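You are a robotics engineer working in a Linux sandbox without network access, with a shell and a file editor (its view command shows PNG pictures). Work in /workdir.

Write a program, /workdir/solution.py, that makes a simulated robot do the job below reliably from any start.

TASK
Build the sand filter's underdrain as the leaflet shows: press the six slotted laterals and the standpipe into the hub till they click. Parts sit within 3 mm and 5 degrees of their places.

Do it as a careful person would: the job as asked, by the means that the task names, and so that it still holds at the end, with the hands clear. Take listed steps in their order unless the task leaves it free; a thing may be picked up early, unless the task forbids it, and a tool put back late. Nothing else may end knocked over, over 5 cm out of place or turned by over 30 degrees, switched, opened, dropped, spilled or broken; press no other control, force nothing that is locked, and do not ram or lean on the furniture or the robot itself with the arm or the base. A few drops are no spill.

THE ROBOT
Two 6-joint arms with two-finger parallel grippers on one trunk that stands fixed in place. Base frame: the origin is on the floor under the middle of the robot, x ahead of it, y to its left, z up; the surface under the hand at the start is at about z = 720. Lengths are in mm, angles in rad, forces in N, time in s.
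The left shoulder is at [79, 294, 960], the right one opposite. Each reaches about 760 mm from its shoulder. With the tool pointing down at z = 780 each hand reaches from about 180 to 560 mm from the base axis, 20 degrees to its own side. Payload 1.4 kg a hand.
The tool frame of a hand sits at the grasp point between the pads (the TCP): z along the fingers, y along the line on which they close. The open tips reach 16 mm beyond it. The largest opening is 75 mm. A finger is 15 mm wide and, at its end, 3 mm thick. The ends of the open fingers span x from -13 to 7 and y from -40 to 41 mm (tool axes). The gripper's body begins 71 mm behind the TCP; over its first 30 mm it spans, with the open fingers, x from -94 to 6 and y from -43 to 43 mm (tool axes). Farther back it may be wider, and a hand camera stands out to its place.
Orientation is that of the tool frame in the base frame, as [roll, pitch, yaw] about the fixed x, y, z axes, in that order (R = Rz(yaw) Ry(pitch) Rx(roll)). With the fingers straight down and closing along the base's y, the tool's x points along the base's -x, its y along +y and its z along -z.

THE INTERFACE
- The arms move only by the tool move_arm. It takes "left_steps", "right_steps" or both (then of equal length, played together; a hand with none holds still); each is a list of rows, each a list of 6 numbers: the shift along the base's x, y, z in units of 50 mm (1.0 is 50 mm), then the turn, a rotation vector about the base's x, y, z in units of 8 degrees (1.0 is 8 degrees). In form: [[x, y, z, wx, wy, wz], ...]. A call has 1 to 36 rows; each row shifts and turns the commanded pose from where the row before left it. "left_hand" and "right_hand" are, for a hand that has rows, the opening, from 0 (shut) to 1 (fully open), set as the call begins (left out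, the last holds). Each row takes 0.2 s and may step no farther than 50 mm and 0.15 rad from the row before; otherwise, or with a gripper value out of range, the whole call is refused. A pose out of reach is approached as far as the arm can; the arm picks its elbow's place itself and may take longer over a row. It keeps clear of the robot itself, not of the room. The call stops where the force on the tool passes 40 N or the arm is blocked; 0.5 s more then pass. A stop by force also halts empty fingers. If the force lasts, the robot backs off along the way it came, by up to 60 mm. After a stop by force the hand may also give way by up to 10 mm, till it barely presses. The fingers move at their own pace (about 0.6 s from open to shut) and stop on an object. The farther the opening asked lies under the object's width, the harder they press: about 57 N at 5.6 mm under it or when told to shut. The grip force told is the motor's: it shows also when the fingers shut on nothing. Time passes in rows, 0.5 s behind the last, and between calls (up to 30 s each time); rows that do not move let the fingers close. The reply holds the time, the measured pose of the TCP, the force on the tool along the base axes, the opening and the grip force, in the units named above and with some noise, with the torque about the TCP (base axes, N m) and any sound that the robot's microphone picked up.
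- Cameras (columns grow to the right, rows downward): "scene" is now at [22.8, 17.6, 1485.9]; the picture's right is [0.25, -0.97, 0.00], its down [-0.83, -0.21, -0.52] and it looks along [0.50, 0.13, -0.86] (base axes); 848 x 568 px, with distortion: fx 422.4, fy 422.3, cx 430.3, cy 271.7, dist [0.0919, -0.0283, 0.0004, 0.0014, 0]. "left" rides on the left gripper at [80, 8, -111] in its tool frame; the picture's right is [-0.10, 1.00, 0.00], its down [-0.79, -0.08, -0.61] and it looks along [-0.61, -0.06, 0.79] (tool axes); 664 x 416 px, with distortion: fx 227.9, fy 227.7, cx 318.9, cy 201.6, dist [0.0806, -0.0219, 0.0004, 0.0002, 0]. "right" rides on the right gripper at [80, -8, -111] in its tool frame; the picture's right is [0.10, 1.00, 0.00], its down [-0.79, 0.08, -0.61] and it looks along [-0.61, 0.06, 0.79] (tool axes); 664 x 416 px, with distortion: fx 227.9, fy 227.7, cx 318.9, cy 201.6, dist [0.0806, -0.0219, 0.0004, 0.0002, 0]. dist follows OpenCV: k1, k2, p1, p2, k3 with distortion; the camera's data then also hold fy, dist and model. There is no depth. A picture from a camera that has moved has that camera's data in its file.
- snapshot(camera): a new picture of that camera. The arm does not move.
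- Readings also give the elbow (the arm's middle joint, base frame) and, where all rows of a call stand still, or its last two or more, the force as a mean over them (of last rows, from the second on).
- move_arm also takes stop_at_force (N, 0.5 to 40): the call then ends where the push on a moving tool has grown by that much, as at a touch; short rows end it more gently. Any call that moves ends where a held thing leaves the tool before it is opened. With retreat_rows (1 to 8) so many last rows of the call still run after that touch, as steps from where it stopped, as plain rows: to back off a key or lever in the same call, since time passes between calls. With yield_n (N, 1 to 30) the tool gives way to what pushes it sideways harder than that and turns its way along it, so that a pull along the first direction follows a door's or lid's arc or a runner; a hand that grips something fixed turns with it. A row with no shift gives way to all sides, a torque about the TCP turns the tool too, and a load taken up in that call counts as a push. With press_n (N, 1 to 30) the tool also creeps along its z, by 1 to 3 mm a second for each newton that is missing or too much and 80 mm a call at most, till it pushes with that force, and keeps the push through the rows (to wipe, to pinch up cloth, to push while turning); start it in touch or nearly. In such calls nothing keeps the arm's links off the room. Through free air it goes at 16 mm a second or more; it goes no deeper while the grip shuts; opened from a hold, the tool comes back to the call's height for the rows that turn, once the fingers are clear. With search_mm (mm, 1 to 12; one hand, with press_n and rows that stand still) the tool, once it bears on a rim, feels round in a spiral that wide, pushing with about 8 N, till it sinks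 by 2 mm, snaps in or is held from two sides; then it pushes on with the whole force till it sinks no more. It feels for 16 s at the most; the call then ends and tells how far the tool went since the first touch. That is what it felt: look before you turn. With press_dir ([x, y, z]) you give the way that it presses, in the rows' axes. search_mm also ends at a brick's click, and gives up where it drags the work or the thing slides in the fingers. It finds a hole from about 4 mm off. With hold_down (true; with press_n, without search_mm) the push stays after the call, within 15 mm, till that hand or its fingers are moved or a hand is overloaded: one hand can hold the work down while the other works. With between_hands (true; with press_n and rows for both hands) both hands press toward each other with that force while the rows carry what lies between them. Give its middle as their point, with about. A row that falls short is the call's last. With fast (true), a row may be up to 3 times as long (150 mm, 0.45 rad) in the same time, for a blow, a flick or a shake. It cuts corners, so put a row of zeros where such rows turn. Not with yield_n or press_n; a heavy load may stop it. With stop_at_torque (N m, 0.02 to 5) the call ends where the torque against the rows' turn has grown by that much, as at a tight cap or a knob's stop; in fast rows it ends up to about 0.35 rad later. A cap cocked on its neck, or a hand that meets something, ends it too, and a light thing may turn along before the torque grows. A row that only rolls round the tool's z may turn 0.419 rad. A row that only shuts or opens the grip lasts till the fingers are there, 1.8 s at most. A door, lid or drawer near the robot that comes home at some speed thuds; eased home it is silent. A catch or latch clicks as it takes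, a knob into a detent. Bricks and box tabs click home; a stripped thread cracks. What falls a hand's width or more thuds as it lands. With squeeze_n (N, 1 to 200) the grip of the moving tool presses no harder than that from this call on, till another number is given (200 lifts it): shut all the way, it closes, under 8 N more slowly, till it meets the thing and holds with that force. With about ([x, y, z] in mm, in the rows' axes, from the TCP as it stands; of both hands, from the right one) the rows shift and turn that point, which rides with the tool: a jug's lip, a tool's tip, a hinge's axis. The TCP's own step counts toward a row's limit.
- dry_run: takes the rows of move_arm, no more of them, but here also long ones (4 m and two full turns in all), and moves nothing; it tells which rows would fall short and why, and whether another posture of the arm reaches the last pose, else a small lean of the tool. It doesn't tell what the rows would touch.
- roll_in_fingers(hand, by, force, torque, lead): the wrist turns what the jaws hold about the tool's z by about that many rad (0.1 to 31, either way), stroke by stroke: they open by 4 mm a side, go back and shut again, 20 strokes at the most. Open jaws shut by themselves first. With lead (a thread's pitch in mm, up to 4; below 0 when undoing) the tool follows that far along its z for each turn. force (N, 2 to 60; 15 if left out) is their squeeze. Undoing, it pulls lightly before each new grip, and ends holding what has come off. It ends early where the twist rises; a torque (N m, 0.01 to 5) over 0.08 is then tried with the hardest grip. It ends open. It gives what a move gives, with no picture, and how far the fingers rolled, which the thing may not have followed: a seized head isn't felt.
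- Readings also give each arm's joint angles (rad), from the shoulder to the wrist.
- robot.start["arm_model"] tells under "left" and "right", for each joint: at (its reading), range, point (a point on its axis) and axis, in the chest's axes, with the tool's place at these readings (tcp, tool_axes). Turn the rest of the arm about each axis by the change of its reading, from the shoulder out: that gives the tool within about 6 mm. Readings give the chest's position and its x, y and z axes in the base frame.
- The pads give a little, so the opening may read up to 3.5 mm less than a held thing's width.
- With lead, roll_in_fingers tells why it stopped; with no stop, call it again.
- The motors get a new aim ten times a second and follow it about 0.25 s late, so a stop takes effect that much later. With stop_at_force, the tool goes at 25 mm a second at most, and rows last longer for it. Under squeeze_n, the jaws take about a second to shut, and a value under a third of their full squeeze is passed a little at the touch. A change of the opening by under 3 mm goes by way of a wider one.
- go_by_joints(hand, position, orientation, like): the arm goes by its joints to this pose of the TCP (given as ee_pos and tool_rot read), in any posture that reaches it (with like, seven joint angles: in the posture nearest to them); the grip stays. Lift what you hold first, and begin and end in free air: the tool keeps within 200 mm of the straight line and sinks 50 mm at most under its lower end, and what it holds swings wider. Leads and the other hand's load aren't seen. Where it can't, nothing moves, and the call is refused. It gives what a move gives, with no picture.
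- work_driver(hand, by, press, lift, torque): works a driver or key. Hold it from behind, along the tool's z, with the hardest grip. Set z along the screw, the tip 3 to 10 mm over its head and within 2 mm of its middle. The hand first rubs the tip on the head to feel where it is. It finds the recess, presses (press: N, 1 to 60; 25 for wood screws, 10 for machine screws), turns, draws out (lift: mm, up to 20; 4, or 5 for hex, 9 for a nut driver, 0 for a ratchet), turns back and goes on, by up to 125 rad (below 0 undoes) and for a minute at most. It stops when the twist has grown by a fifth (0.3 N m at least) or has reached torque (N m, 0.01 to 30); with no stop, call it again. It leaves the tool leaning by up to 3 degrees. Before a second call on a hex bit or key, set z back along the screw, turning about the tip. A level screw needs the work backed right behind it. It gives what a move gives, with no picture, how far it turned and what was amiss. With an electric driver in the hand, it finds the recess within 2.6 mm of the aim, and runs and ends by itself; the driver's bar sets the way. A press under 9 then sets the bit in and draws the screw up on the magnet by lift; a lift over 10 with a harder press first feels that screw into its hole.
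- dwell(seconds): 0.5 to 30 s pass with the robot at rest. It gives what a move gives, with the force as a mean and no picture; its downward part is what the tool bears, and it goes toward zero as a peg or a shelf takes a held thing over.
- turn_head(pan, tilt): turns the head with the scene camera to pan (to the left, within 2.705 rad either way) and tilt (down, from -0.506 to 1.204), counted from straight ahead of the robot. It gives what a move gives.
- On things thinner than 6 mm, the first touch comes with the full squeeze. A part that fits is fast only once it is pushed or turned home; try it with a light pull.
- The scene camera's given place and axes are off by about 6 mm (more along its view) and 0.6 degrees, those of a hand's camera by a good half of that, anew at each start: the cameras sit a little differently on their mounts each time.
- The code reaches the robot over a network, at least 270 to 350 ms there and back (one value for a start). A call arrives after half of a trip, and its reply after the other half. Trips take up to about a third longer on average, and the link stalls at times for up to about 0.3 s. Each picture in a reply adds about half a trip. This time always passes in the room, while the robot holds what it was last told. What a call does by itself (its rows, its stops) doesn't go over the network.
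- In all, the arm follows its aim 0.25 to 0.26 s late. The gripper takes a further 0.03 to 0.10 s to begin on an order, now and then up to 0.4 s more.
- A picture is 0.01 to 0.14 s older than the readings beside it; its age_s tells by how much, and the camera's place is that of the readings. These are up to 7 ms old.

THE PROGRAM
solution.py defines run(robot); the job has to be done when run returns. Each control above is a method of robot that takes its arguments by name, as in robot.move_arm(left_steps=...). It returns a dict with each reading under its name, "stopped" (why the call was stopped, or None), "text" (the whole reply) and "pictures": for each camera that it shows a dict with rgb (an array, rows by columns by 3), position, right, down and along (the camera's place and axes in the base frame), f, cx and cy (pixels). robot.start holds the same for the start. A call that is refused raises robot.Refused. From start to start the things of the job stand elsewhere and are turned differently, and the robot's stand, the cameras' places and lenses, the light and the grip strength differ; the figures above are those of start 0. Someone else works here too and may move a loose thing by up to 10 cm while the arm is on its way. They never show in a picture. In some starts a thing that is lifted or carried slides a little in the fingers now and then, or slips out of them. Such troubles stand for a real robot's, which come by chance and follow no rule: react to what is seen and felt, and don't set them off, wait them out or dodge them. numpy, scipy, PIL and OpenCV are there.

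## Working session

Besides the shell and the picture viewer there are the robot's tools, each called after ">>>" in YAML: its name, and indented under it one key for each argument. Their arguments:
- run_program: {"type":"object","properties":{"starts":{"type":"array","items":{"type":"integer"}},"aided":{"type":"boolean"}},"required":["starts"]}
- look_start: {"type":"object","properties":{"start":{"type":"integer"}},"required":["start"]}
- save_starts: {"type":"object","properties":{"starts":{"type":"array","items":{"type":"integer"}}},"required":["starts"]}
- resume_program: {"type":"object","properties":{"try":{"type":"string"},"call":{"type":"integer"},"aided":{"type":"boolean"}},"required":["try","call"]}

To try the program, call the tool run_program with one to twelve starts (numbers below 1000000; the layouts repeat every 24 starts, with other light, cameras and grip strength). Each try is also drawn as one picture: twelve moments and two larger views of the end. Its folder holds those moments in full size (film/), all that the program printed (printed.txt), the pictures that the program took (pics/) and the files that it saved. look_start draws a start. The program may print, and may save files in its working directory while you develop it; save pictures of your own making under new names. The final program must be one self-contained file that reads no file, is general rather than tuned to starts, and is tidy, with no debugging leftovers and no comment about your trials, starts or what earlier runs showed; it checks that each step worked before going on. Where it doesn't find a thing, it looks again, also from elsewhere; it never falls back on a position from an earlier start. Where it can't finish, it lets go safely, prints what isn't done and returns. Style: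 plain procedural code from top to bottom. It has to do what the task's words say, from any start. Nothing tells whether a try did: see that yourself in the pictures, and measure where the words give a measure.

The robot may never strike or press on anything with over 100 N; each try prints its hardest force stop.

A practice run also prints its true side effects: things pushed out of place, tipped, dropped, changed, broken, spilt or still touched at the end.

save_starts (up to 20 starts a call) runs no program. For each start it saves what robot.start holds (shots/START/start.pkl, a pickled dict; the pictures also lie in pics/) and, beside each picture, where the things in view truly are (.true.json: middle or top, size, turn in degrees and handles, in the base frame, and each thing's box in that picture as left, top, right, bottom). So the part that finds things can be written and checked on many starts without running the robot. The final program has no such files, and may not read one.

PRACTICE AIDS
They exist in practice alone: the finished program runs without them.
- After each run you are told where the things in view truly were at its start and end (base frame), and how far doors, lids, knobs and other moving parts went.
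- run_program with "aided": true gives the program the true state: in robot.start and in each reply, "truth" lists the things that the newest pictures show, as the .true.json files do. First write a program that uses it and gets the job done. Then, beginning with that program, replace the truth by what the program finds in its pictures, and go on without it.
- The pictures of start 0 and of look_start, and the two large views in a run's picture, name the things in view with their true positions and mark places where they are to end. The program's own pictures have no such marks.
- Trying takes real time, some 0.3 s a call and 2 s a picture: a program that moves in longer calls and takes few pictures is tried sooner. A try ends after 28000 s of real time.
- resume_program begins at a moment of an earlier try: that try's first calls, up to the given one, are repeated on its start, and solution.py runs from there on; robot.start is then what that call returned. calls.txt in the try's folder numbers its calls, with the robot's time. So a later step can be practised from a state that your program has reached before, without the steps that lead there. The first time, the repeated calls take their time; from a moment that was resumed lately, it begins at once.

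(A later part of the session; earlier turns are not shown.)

View /tmp/m0.png

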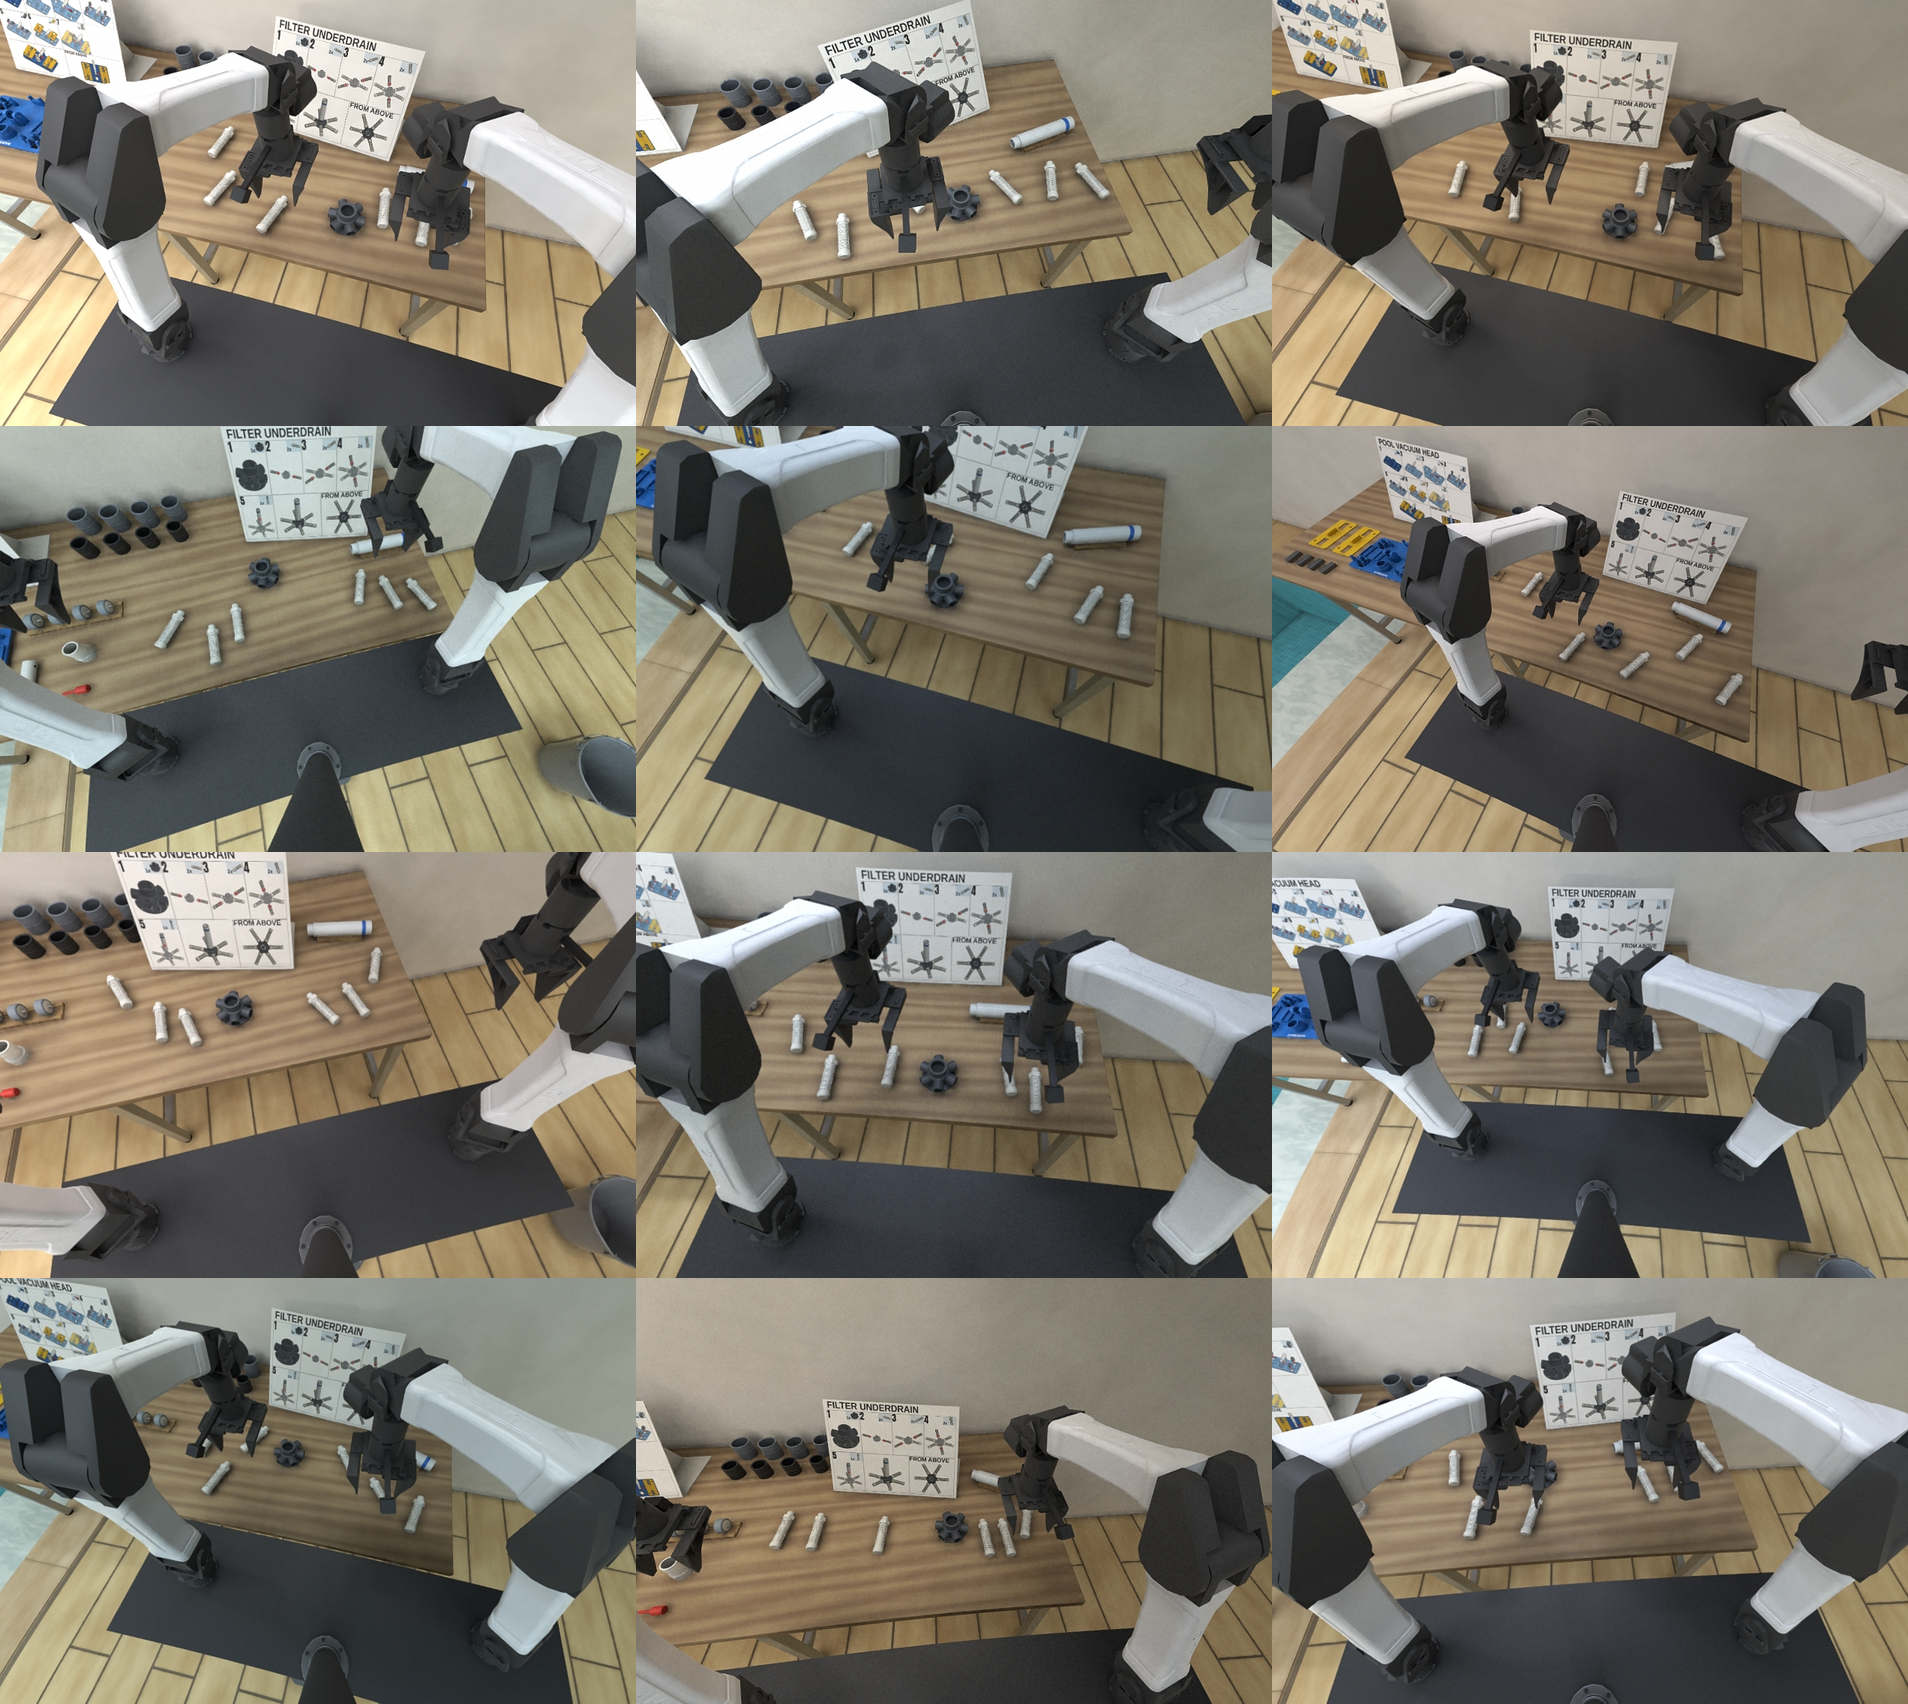

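View /tmp/m1.png

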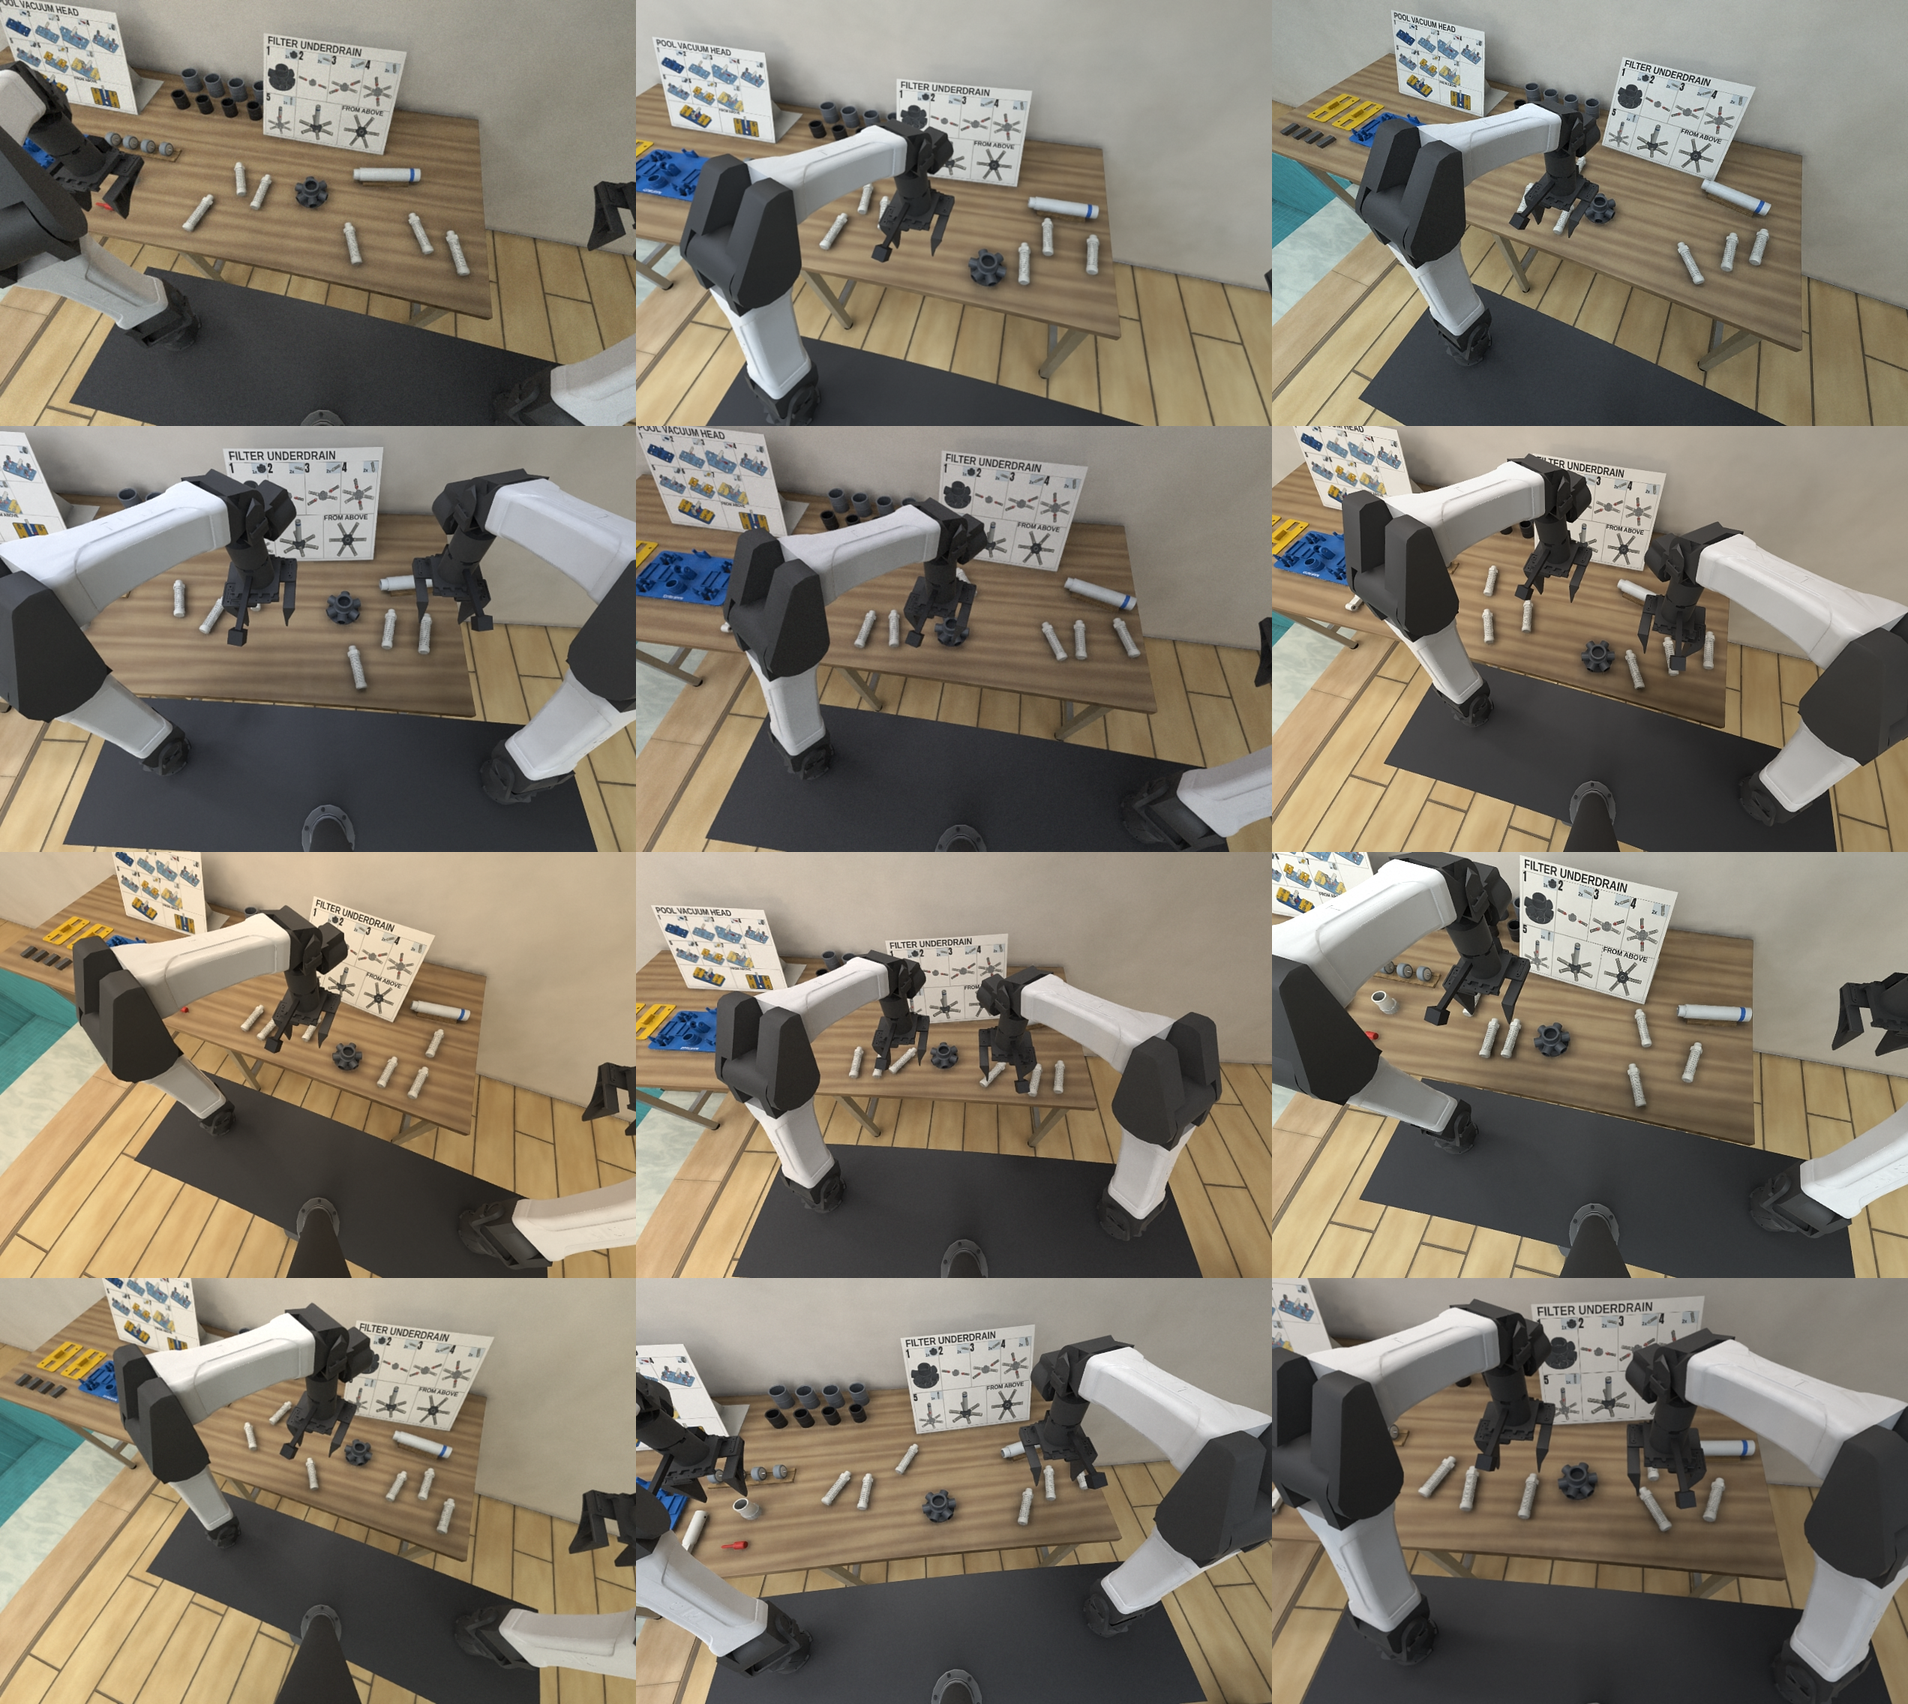

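```bash
cd /workdir && python3 -c "
from PIL import Image
im=Image.open('shots/6/pics/000_scene.png').crop((140,0,520,260)); im.resize((im.width*5,im.height*5),Image.LANCZOS).save('/tmp/a.png')
im=Image.open('shots/20/pics/000_scene.png').crop((260,0,680,350)); im.resize((im.width*4,im.height*4),Image.LANCZOS).save('/tmp/b.png')
"
python3 -c "
import json,pickle
for i in range(12,24):
    th={}
    for c in ['scene','left','right']:
        t=json.load(open(f'/workdir/shots/{i}/pics/000_{c}.true.json'))
        for x in t['things']: th[(x['name'],tuple(x['centre']))]=x
    s=pickle.load(open(f'/workdir/shots/{i}/start.pkl','rb'))
    print(i,s['left_ee_pos'],s['right_ee_pos'],s['head pan, tilt'],s['chest position'])
    print('   ',' | '.join('%s %d %d %d'%(x['name'][-4:],x['centre'][0],x['centre'][1],x['yaw']) for k,x in th.items() if x['name'] in('filter hub','slotted lateral','standpipe')))
for i in range(24):
    s=pickle.load(open(f'/workdir/shots/{i}/start.pkl','rb'))
    print(i,[(c,p['f'],p['rgb'].shape[:2]) for c,p in s['pictures'].items()], s['pictures']['scene']['position'], s['left_tool_rot'], s['right_tool_rot'])
"
```

```text
12 [229.7, 502.4, 967.5] [362.3, -467.2, 952.4] [0.225, 1.03] [-0.1, -0.2, 960.1]
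     hub 502 156 -41 | eral 367 458 -100 | eral 507 387 -65 | eral 475 307 -92 | eral 367 8 -69 | eral 439 -170 -65 | eral 403 -267 -74 | pipe 610 -56 11
13 [350.3, 184.2, 948.9] [273.2, -443.5, 1002.6] [0.236, 0.876] [0.1, 0.1, 960.0]
     hub 450 33 -156 | eral 476 491 -92 | eral 615 456 -78 | eral 570 376 -74 | eral 491 -63 -86 | eral 594 -121 -87 | eral 563 -243 -94 | pipe 702 -156 1
14 [315.2, 242.5, 948.7] [288.9, -425.8, 1016.7] [0.403, 0.929] [0.0, 0.1, 960.1]
     hub 540 226 78 | eral 491 462 -77 | eral 671 362 -86 | eral 473 317 -86 | eral 467 -71 -53 | eral 545 -167 -93 | eral 593 -239 -99 | pipe 738 -149 -11
15 [300.2, 149.8, 971.2] [340.3, -200.0, 949.4] [0.072, 1.084] [-0.1, 0.0, 960.1]
     hub 481 -15 -64 | eral 485 467 -73 | eral 522 247 -83 | eral 437 353 -107 | eral 304 -57 -76 | eral 426 -146 -99 | eral 418 -244 -99 | pipe 581 -220 10
16 [317.5, 102.2, 949.7] [312.4, -536.3, 950.0] [0.155, 1.03] [-0.0, 0.0, 960.1]
     hub 452 100 149 | eral 424 354 -92 | eral 437 273 -75 | eral 642 87 -55 | eral 465 -194 -66 | eral 482 -269 -90 | eral 508 -393 -73 | pipe 646 -325 -17
17 [343.5, 198.9, 972.8] [265.3, -52.1, 950.3] [0.267, 1.096] [-0.0, -0.1, 960.0]
     hub 304 81 -73 | eral 485 520 -75 | eral 315 450 -61 | eral 385 345 -72 | eral 296 -34 -62 | eral 368 -132 -73 | eral 419 -241 -88 | pipe 559 -17 -16
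18 [285.5, 170.3, 991.0] [347.2, -494.2, 951.6] [0.361, 1.091] [0.0, -0.0, 960.0]
     hub 413 71 -126 | eral 444 453 -97 | eral 429 377 -101 | eral 485 230 -95 | eral 411 -75 -100 | eral 410 -177 -102 | eral 582 -204 -100 | pipe 720 -188 6
19 [352.4, 174.6, 949.2] [322.2, -75.8, 950.2] [0.07, 0.997] [0.0, -0.0, 959.8]
     hub 511 101 -171 | eral 472 409 -84 | eral 475 327 -87 | eral 488 245 -124 | eral 451 -76 -129 | eral 438 -215 -106 | eral 454 -295 -102 | pipe 702 -256 17
20 [283.1, 279.2, 986.7] [383.0, -438.3, 943.2] [0.204, 1.143] [-0.1, 0.1, 960.0]
     hub 373 212 -125 | eral 464 481 -88 | eral 345 388 -85 | eral 357 328 -87 | eral 471 -36 -70 | eral 290 -45 -70 | eral 391 -185 -101 | pipe 553 -226 7
21 [300.1, 149.5, 1009.9] [272.1, -449.0, 983.7] [0.356, 1.131] [-0.0, -0.1, 960.0]
     hub 498 60 -152 | eral 429 466 -52 | eral 574 405 -104 | eral 362 189 -60 | eral 420 -103 -102 | eral 463 -194 -95 | eral 371 -270 -96 | pipe 607 -142 -4
22 [363.2, 465.7, 951.4] [313.5, -239.3, 988.5] [-0.094, 1.03] [-0.1, 0.1, 960.0]
     hub 393 14 38 | eral 492 326 -119 | eral 470 239 -96 | eral 583 110 -119 | eral 372 -248 -113 | eral 447 -341 -101 | eral 478 -445 -91 | pipe 592 -306 16
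23 [355.3, 171.8, 949.8] [322.9, -82.8, 949.6] [0.075, 1.042] [0.0, -0.0, 960.0]
     hub 451 84 -14 | eral 440 440 -110 | eral 412 353 -84 | eral 403 202 -92 | eral 537 -106 -85 | eral 393 -111 -60 | eral 432 -260 -109 | pipe 578 -265 5
0 [('scene', 422.4, (568, 848)), ('right', 227.9, (416, 664)), ('left', 227.9, (416, 664))] [  22.8   17.6 1485.9] [-3.126, -0.002, 3.131] [3.131, -0.009, -3.124]
1 [('scene', 421.4, (568, 848)), ('right', 227.9, (416, 664)), ('left', 227.9, (416, 664))] [  22.4  -10.6 1484. ] [-3.138, 0.014, 3.126] [-3.134, -0.01, 3.129]
2 [('scene', 397.4, (568, 848)), ('right', 227.9, (416, 664)), ('left', 227.9, (416, 664))] [  22.8   16.  1485.6] [-3.129, -0.007, 3.136] [3.128, -0.005, -3.122]
3 [('scene', 347.5, (568, 848)), ('right', 227.9, (416, 664)), ('left', 227.9, (416, 664))] [  10.1  -14.7 1474.7] [3.127, 0.009, -3.126] [3.126, 0.002, -3.14]
4 [('scene', 438.1, (568, 848)), ('right', 227.9, (416, 664)), ('left', 227.9, (416, 664))] [  15.1   17.7 1479.1] [3.136, 0.0, 3.133] [-3.14, -0.007, 3.128]
5 [('scene', 327.2, (568, 848)), ('right', 227.9, (416, 664)), ('left', 227.9, (416, 664))] [  20.2   23.9 1485.3] [-3.14, 0.004, 3.129] [-3.124, 0.009, 3.129]
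6 [('scene', 417.7, (568, 848)), ('right', 227.9, (416, 664)), ('left', 227.9, (416, 664))] [  15.6  -14.4 1478.7] [3.129, -0.007, -3.126] [3.138, -0.014, 3.126]
7 [('scene', 431.1, (568, 848)), ('right', 227.9, (416, 664)), ('left', 227.9, (416, 664))] [  25.1    6.  1486.4] [-3.135, 0.0, 3.133] [3.129, -0.004, -3.128]
8 [('scene', 314.5, (568, 848)), ('right', 227.9, (416, 664)), ('left', 227.9, (416, 664))] [  17.9    3.5 1479.4] [3.141, 0.001, 3.133] [3.128, -0.005, -3.124]
9 [('scene', 348.1, (568, 848)), ('right', 227.9, (416, 664)), ('left', 227.9, (416, 664))] [  19.7   14.5 1482.3] [-3.138, 0.002, 3.128] [-3.137, 0.002, -3.121]
10 [('scene', 378.2, (568, 848)), ('right', 227.9, (416, 664)), ('left', 227.9, (416, 664))] [  34.2   -7.1 1497.3] [3.121, 0.005, -3.129] [3.133, -0.002, -3.131]
11 [('scene', 395.7, (568, 848)), ('right', 227.9, (416, 664)), ('left', 227.9, (416, 664))] [  24.6   -5.1 1485.8] [-3.126, -0.002, 3.131] [3.13, -0.005, -3.129]
12 [('scene', 392.0, (568, 848)), ('right', 227.9, (416, 664)), ('left', 227.9, (416, 664))] [  23.    15.8 1485.7] [3.134, -0.01, -3.131] [-3.133, 0.012, 3.129]
13 [('scene', 420.0, (568, 848)), ('right', 227.9, (416, 664)), ('left', 227.9, (416, 664))] [  32.3   18.8 1497.3] [3.137, 0.004, 3.135] [-3.136, -0.017, 3.128]
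14 [('scene', 396.7, (568, 848)), ('right', 227.9, (416, 664)), ('left', 227.9, (416, 664))] [  25.3   30.4 1493.3] [3.13, 0.009, 3.134] [-3.13, -0.01, 3.127]
15 [('scene', 396.4, (568, 848)), ('right', 227.9, (416, 664)), ('left', 227.9, (416, 664))] [  20.7    4.8 1481.9] [3.131, 0.007, 3.128] [3.133, 0.002, -3.135]
16 [('scene', 392.8, (568, 848)), ('right', 227.9, (416, 664)), ('left', 227.9, (416, 664))] [  24.    11.  1485.7] [3.136, 0.007, 3.123] [-3.119, 0.002, 3.128]
17 [('scene', 341.7, (568, 848)), ('right', 227.9, (416, 664)), ('left', 227.9, (416, 664))] [  17.7   17.4 1481.1] [3.136, 0.007, 3.129] [3.129, -0.003, -3.125]
18 [('scene', 320.4, (568, 848)), ('right', 227.9, (416, 664)), ('left', 227.9, (416, 664))] [  16.1   23.4 1481.5] [-3.129, -0.005, 3.131] [-3.124, 0.005, 3.126]
19 [('scene', 336.5, (568, 848)), ('right', 227.9, (416, 664)), ('left', 227.9, (416, 664))] [  27.     5.1 1487.8] [-3.133, -0.003, 3.129] [3.126, -0.004, -3.124]
20 [('scene', 390.5, (568, 848)), ('right', 227.9, (416, 664)), ('left', 227.9, (416, 664))] [  15.2   12.7 1478.2] [3.131, 0.007, 3.133] [-3.131, -0.007, 3.13]
21 [('scene', 316.1, (568, 848)), ('right', 227.9, (416, 664)), ('left', 227.9, (416, 664))] [  13.5   22.2 1479. ] [3.136, -0.002, 3.135] [-3.133, -0.009, 3.129]
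22 [('scene', 365.3, (568, 848)), ('right', 227.9, (416, 664)), ('left', 227.9, (416, 664))] [  24.5   -6.6 1485.7] [3.124, 0.009, -3.126] [3.13, 0.0, -3.137]
23 [('scene', 442.5, (568, 848)), ('right', 227.9, (416, 664)), ('left', 227.9, (416, 664))] [  23.7    5.3 1484.8] [-3.137, 0.007, 3.128] [-3.138, 0.007, -3.126]
```

View /tmp/a.png

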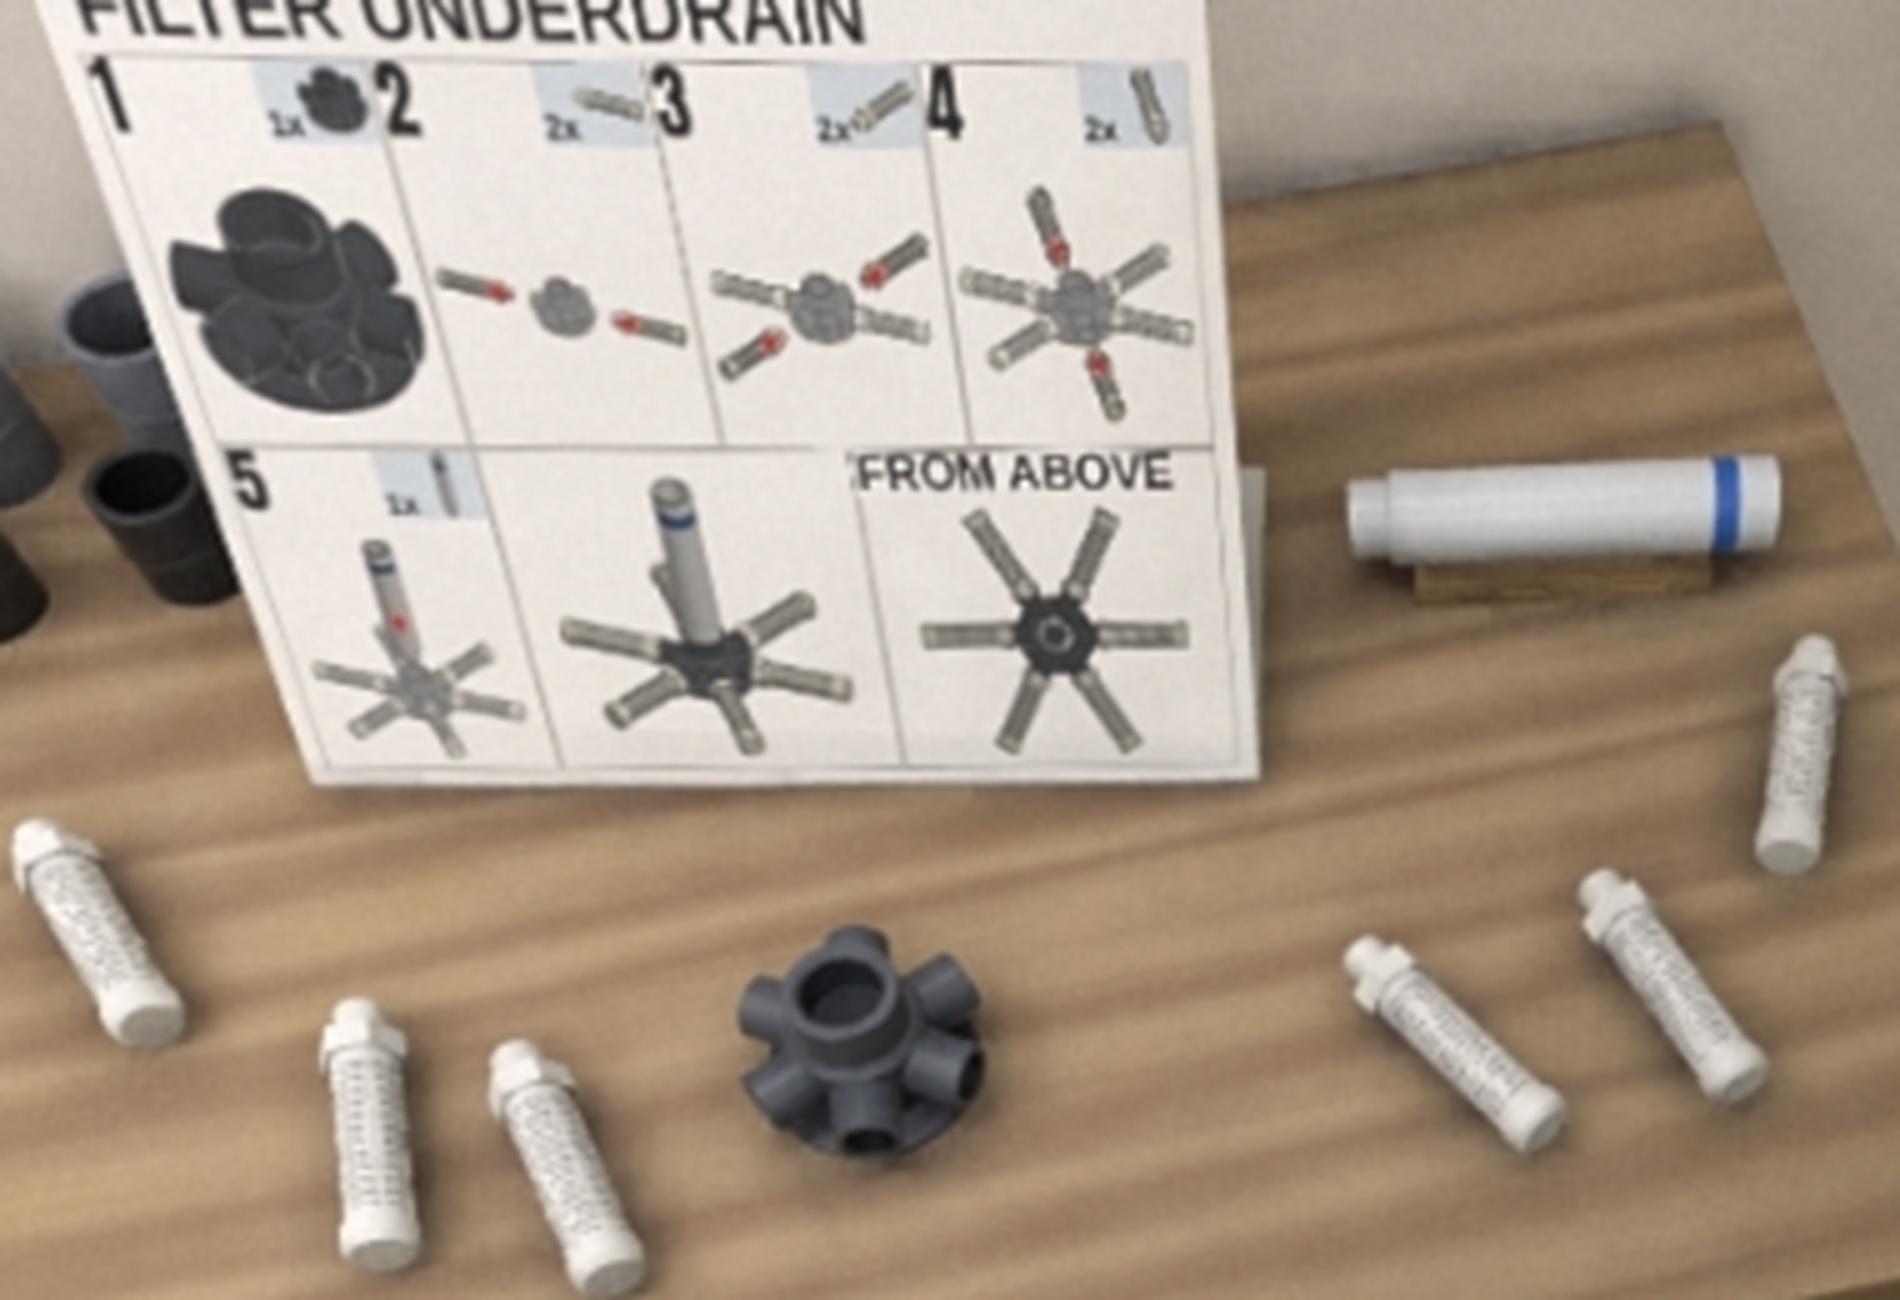

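View /tmp/b.png

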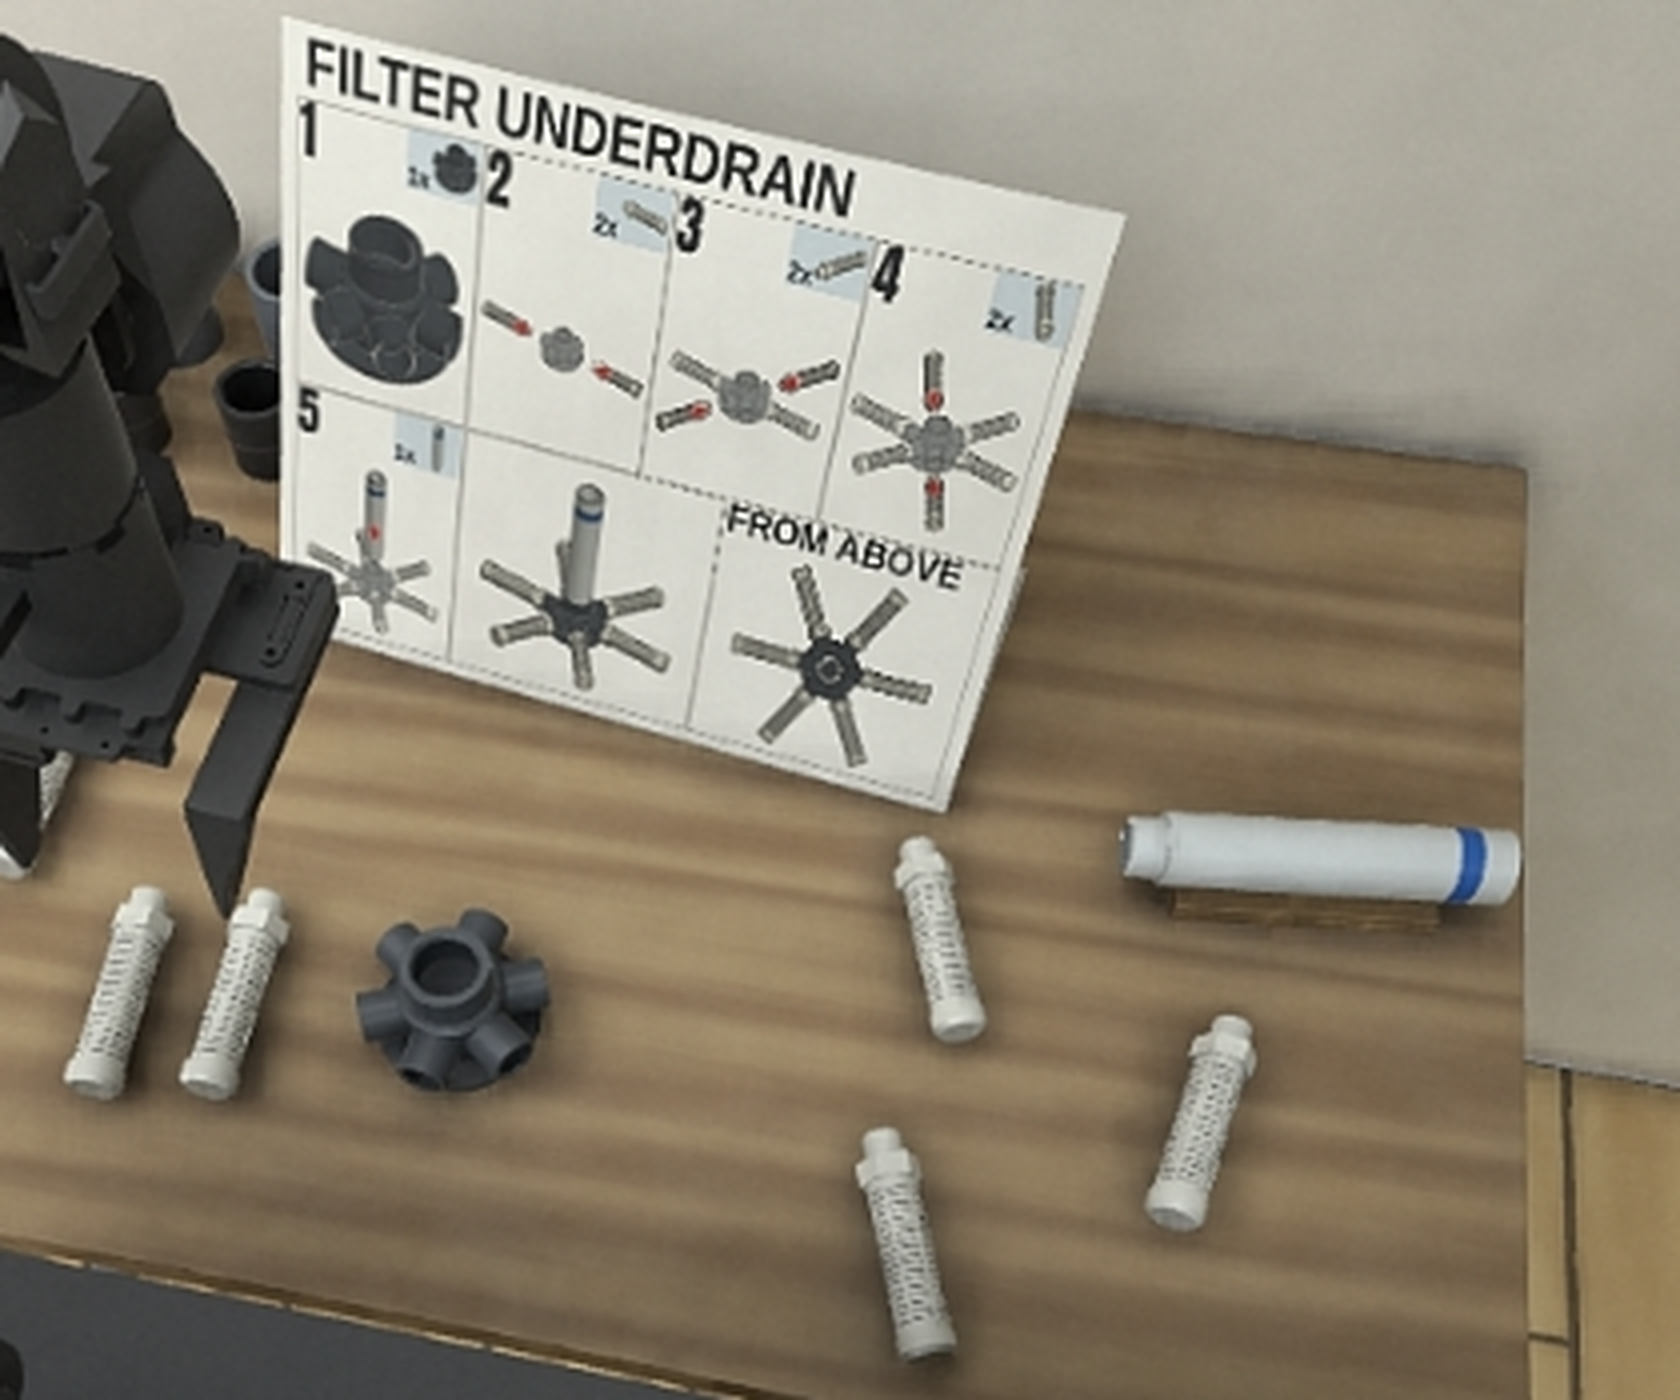

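>>> look_start:
  start: 6

```text
t: 0.0
left_ee_pos: [257.1, 473.9, 1010.4]
left_tool_rot: [3.129, -0.007, -3.126]
left_wrist_force: [-0.5, 0.4, -0.5]
left_wrist_torque: [0.02, 0.02, -0.02]
left_opening: 74.9
left_gripper_force: 0.0
left_joint angles: [-0.62, 0.103, 0.0, 1.599, 1.44, 1.585, -0.604]
left_elbow: [98.0, 326.9, 1223.0]
right_ee_pos: [269.2, -453.9, 983.2]
right_tool_rot: [3.138, -0.014, 3.126]
right_wrist_force: [-1.2, 0.4, -0.5]
right_wrist_torque: [-0.01, 0.03, -0.02]
right_opening: 74.9
right_gripper_force: 0.1
right_joint angles: [-0.546, 0.105, 0.0, 1.703, 1.346, 1.574, -0.529]
right_elbow: [101.0, -325.2, 1223.0]
chest position: [-0.1, 0.1, 960.0]
chest axes: [[1.0, 0.0, 0.0], [0.0, 1.0, 0.0], [0.0, 0.0, 1.0]]
head pan, tilt: [-0.229, 1.134]
pictures: runs/003_start6/pics/000_scene.png, runs/003_start6/pics/000_right.png, runs/003_start6/pics/000_left.png
```

View /workdir/runs/003_start6/pics/000_scene.png

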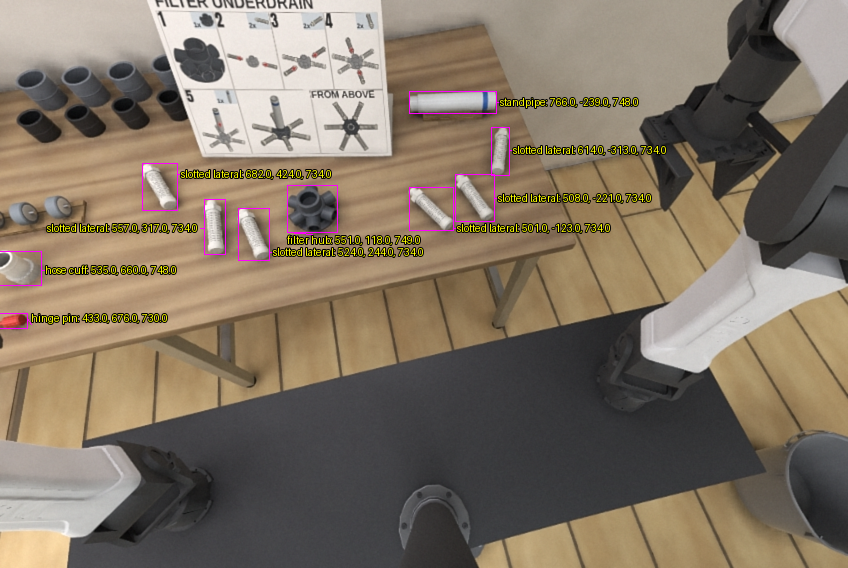

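```bash
cd /workdir && ls -R runs; python3 -c "
from PIL import Image
W=Image.new('RGB',(3*664,4*416))
for j,i in enumerate([0,2,7,8,17,23]):
    for k,c in enumerate(['left','right']):
        n=j*2+k
        W.paste(Image.open(f'shots/{i}/pics/000_{c}.png'),((n%3)*664,(n//3)*416))
W.save('/tmp/a.png')
"
```

```text
runs:
003_start6

runs/003_start6:
pics

runs/003_start6/pics:
000_left.json
000_left.png
000_right.json
000_right.png
000_scene.json
000_scene.png
```

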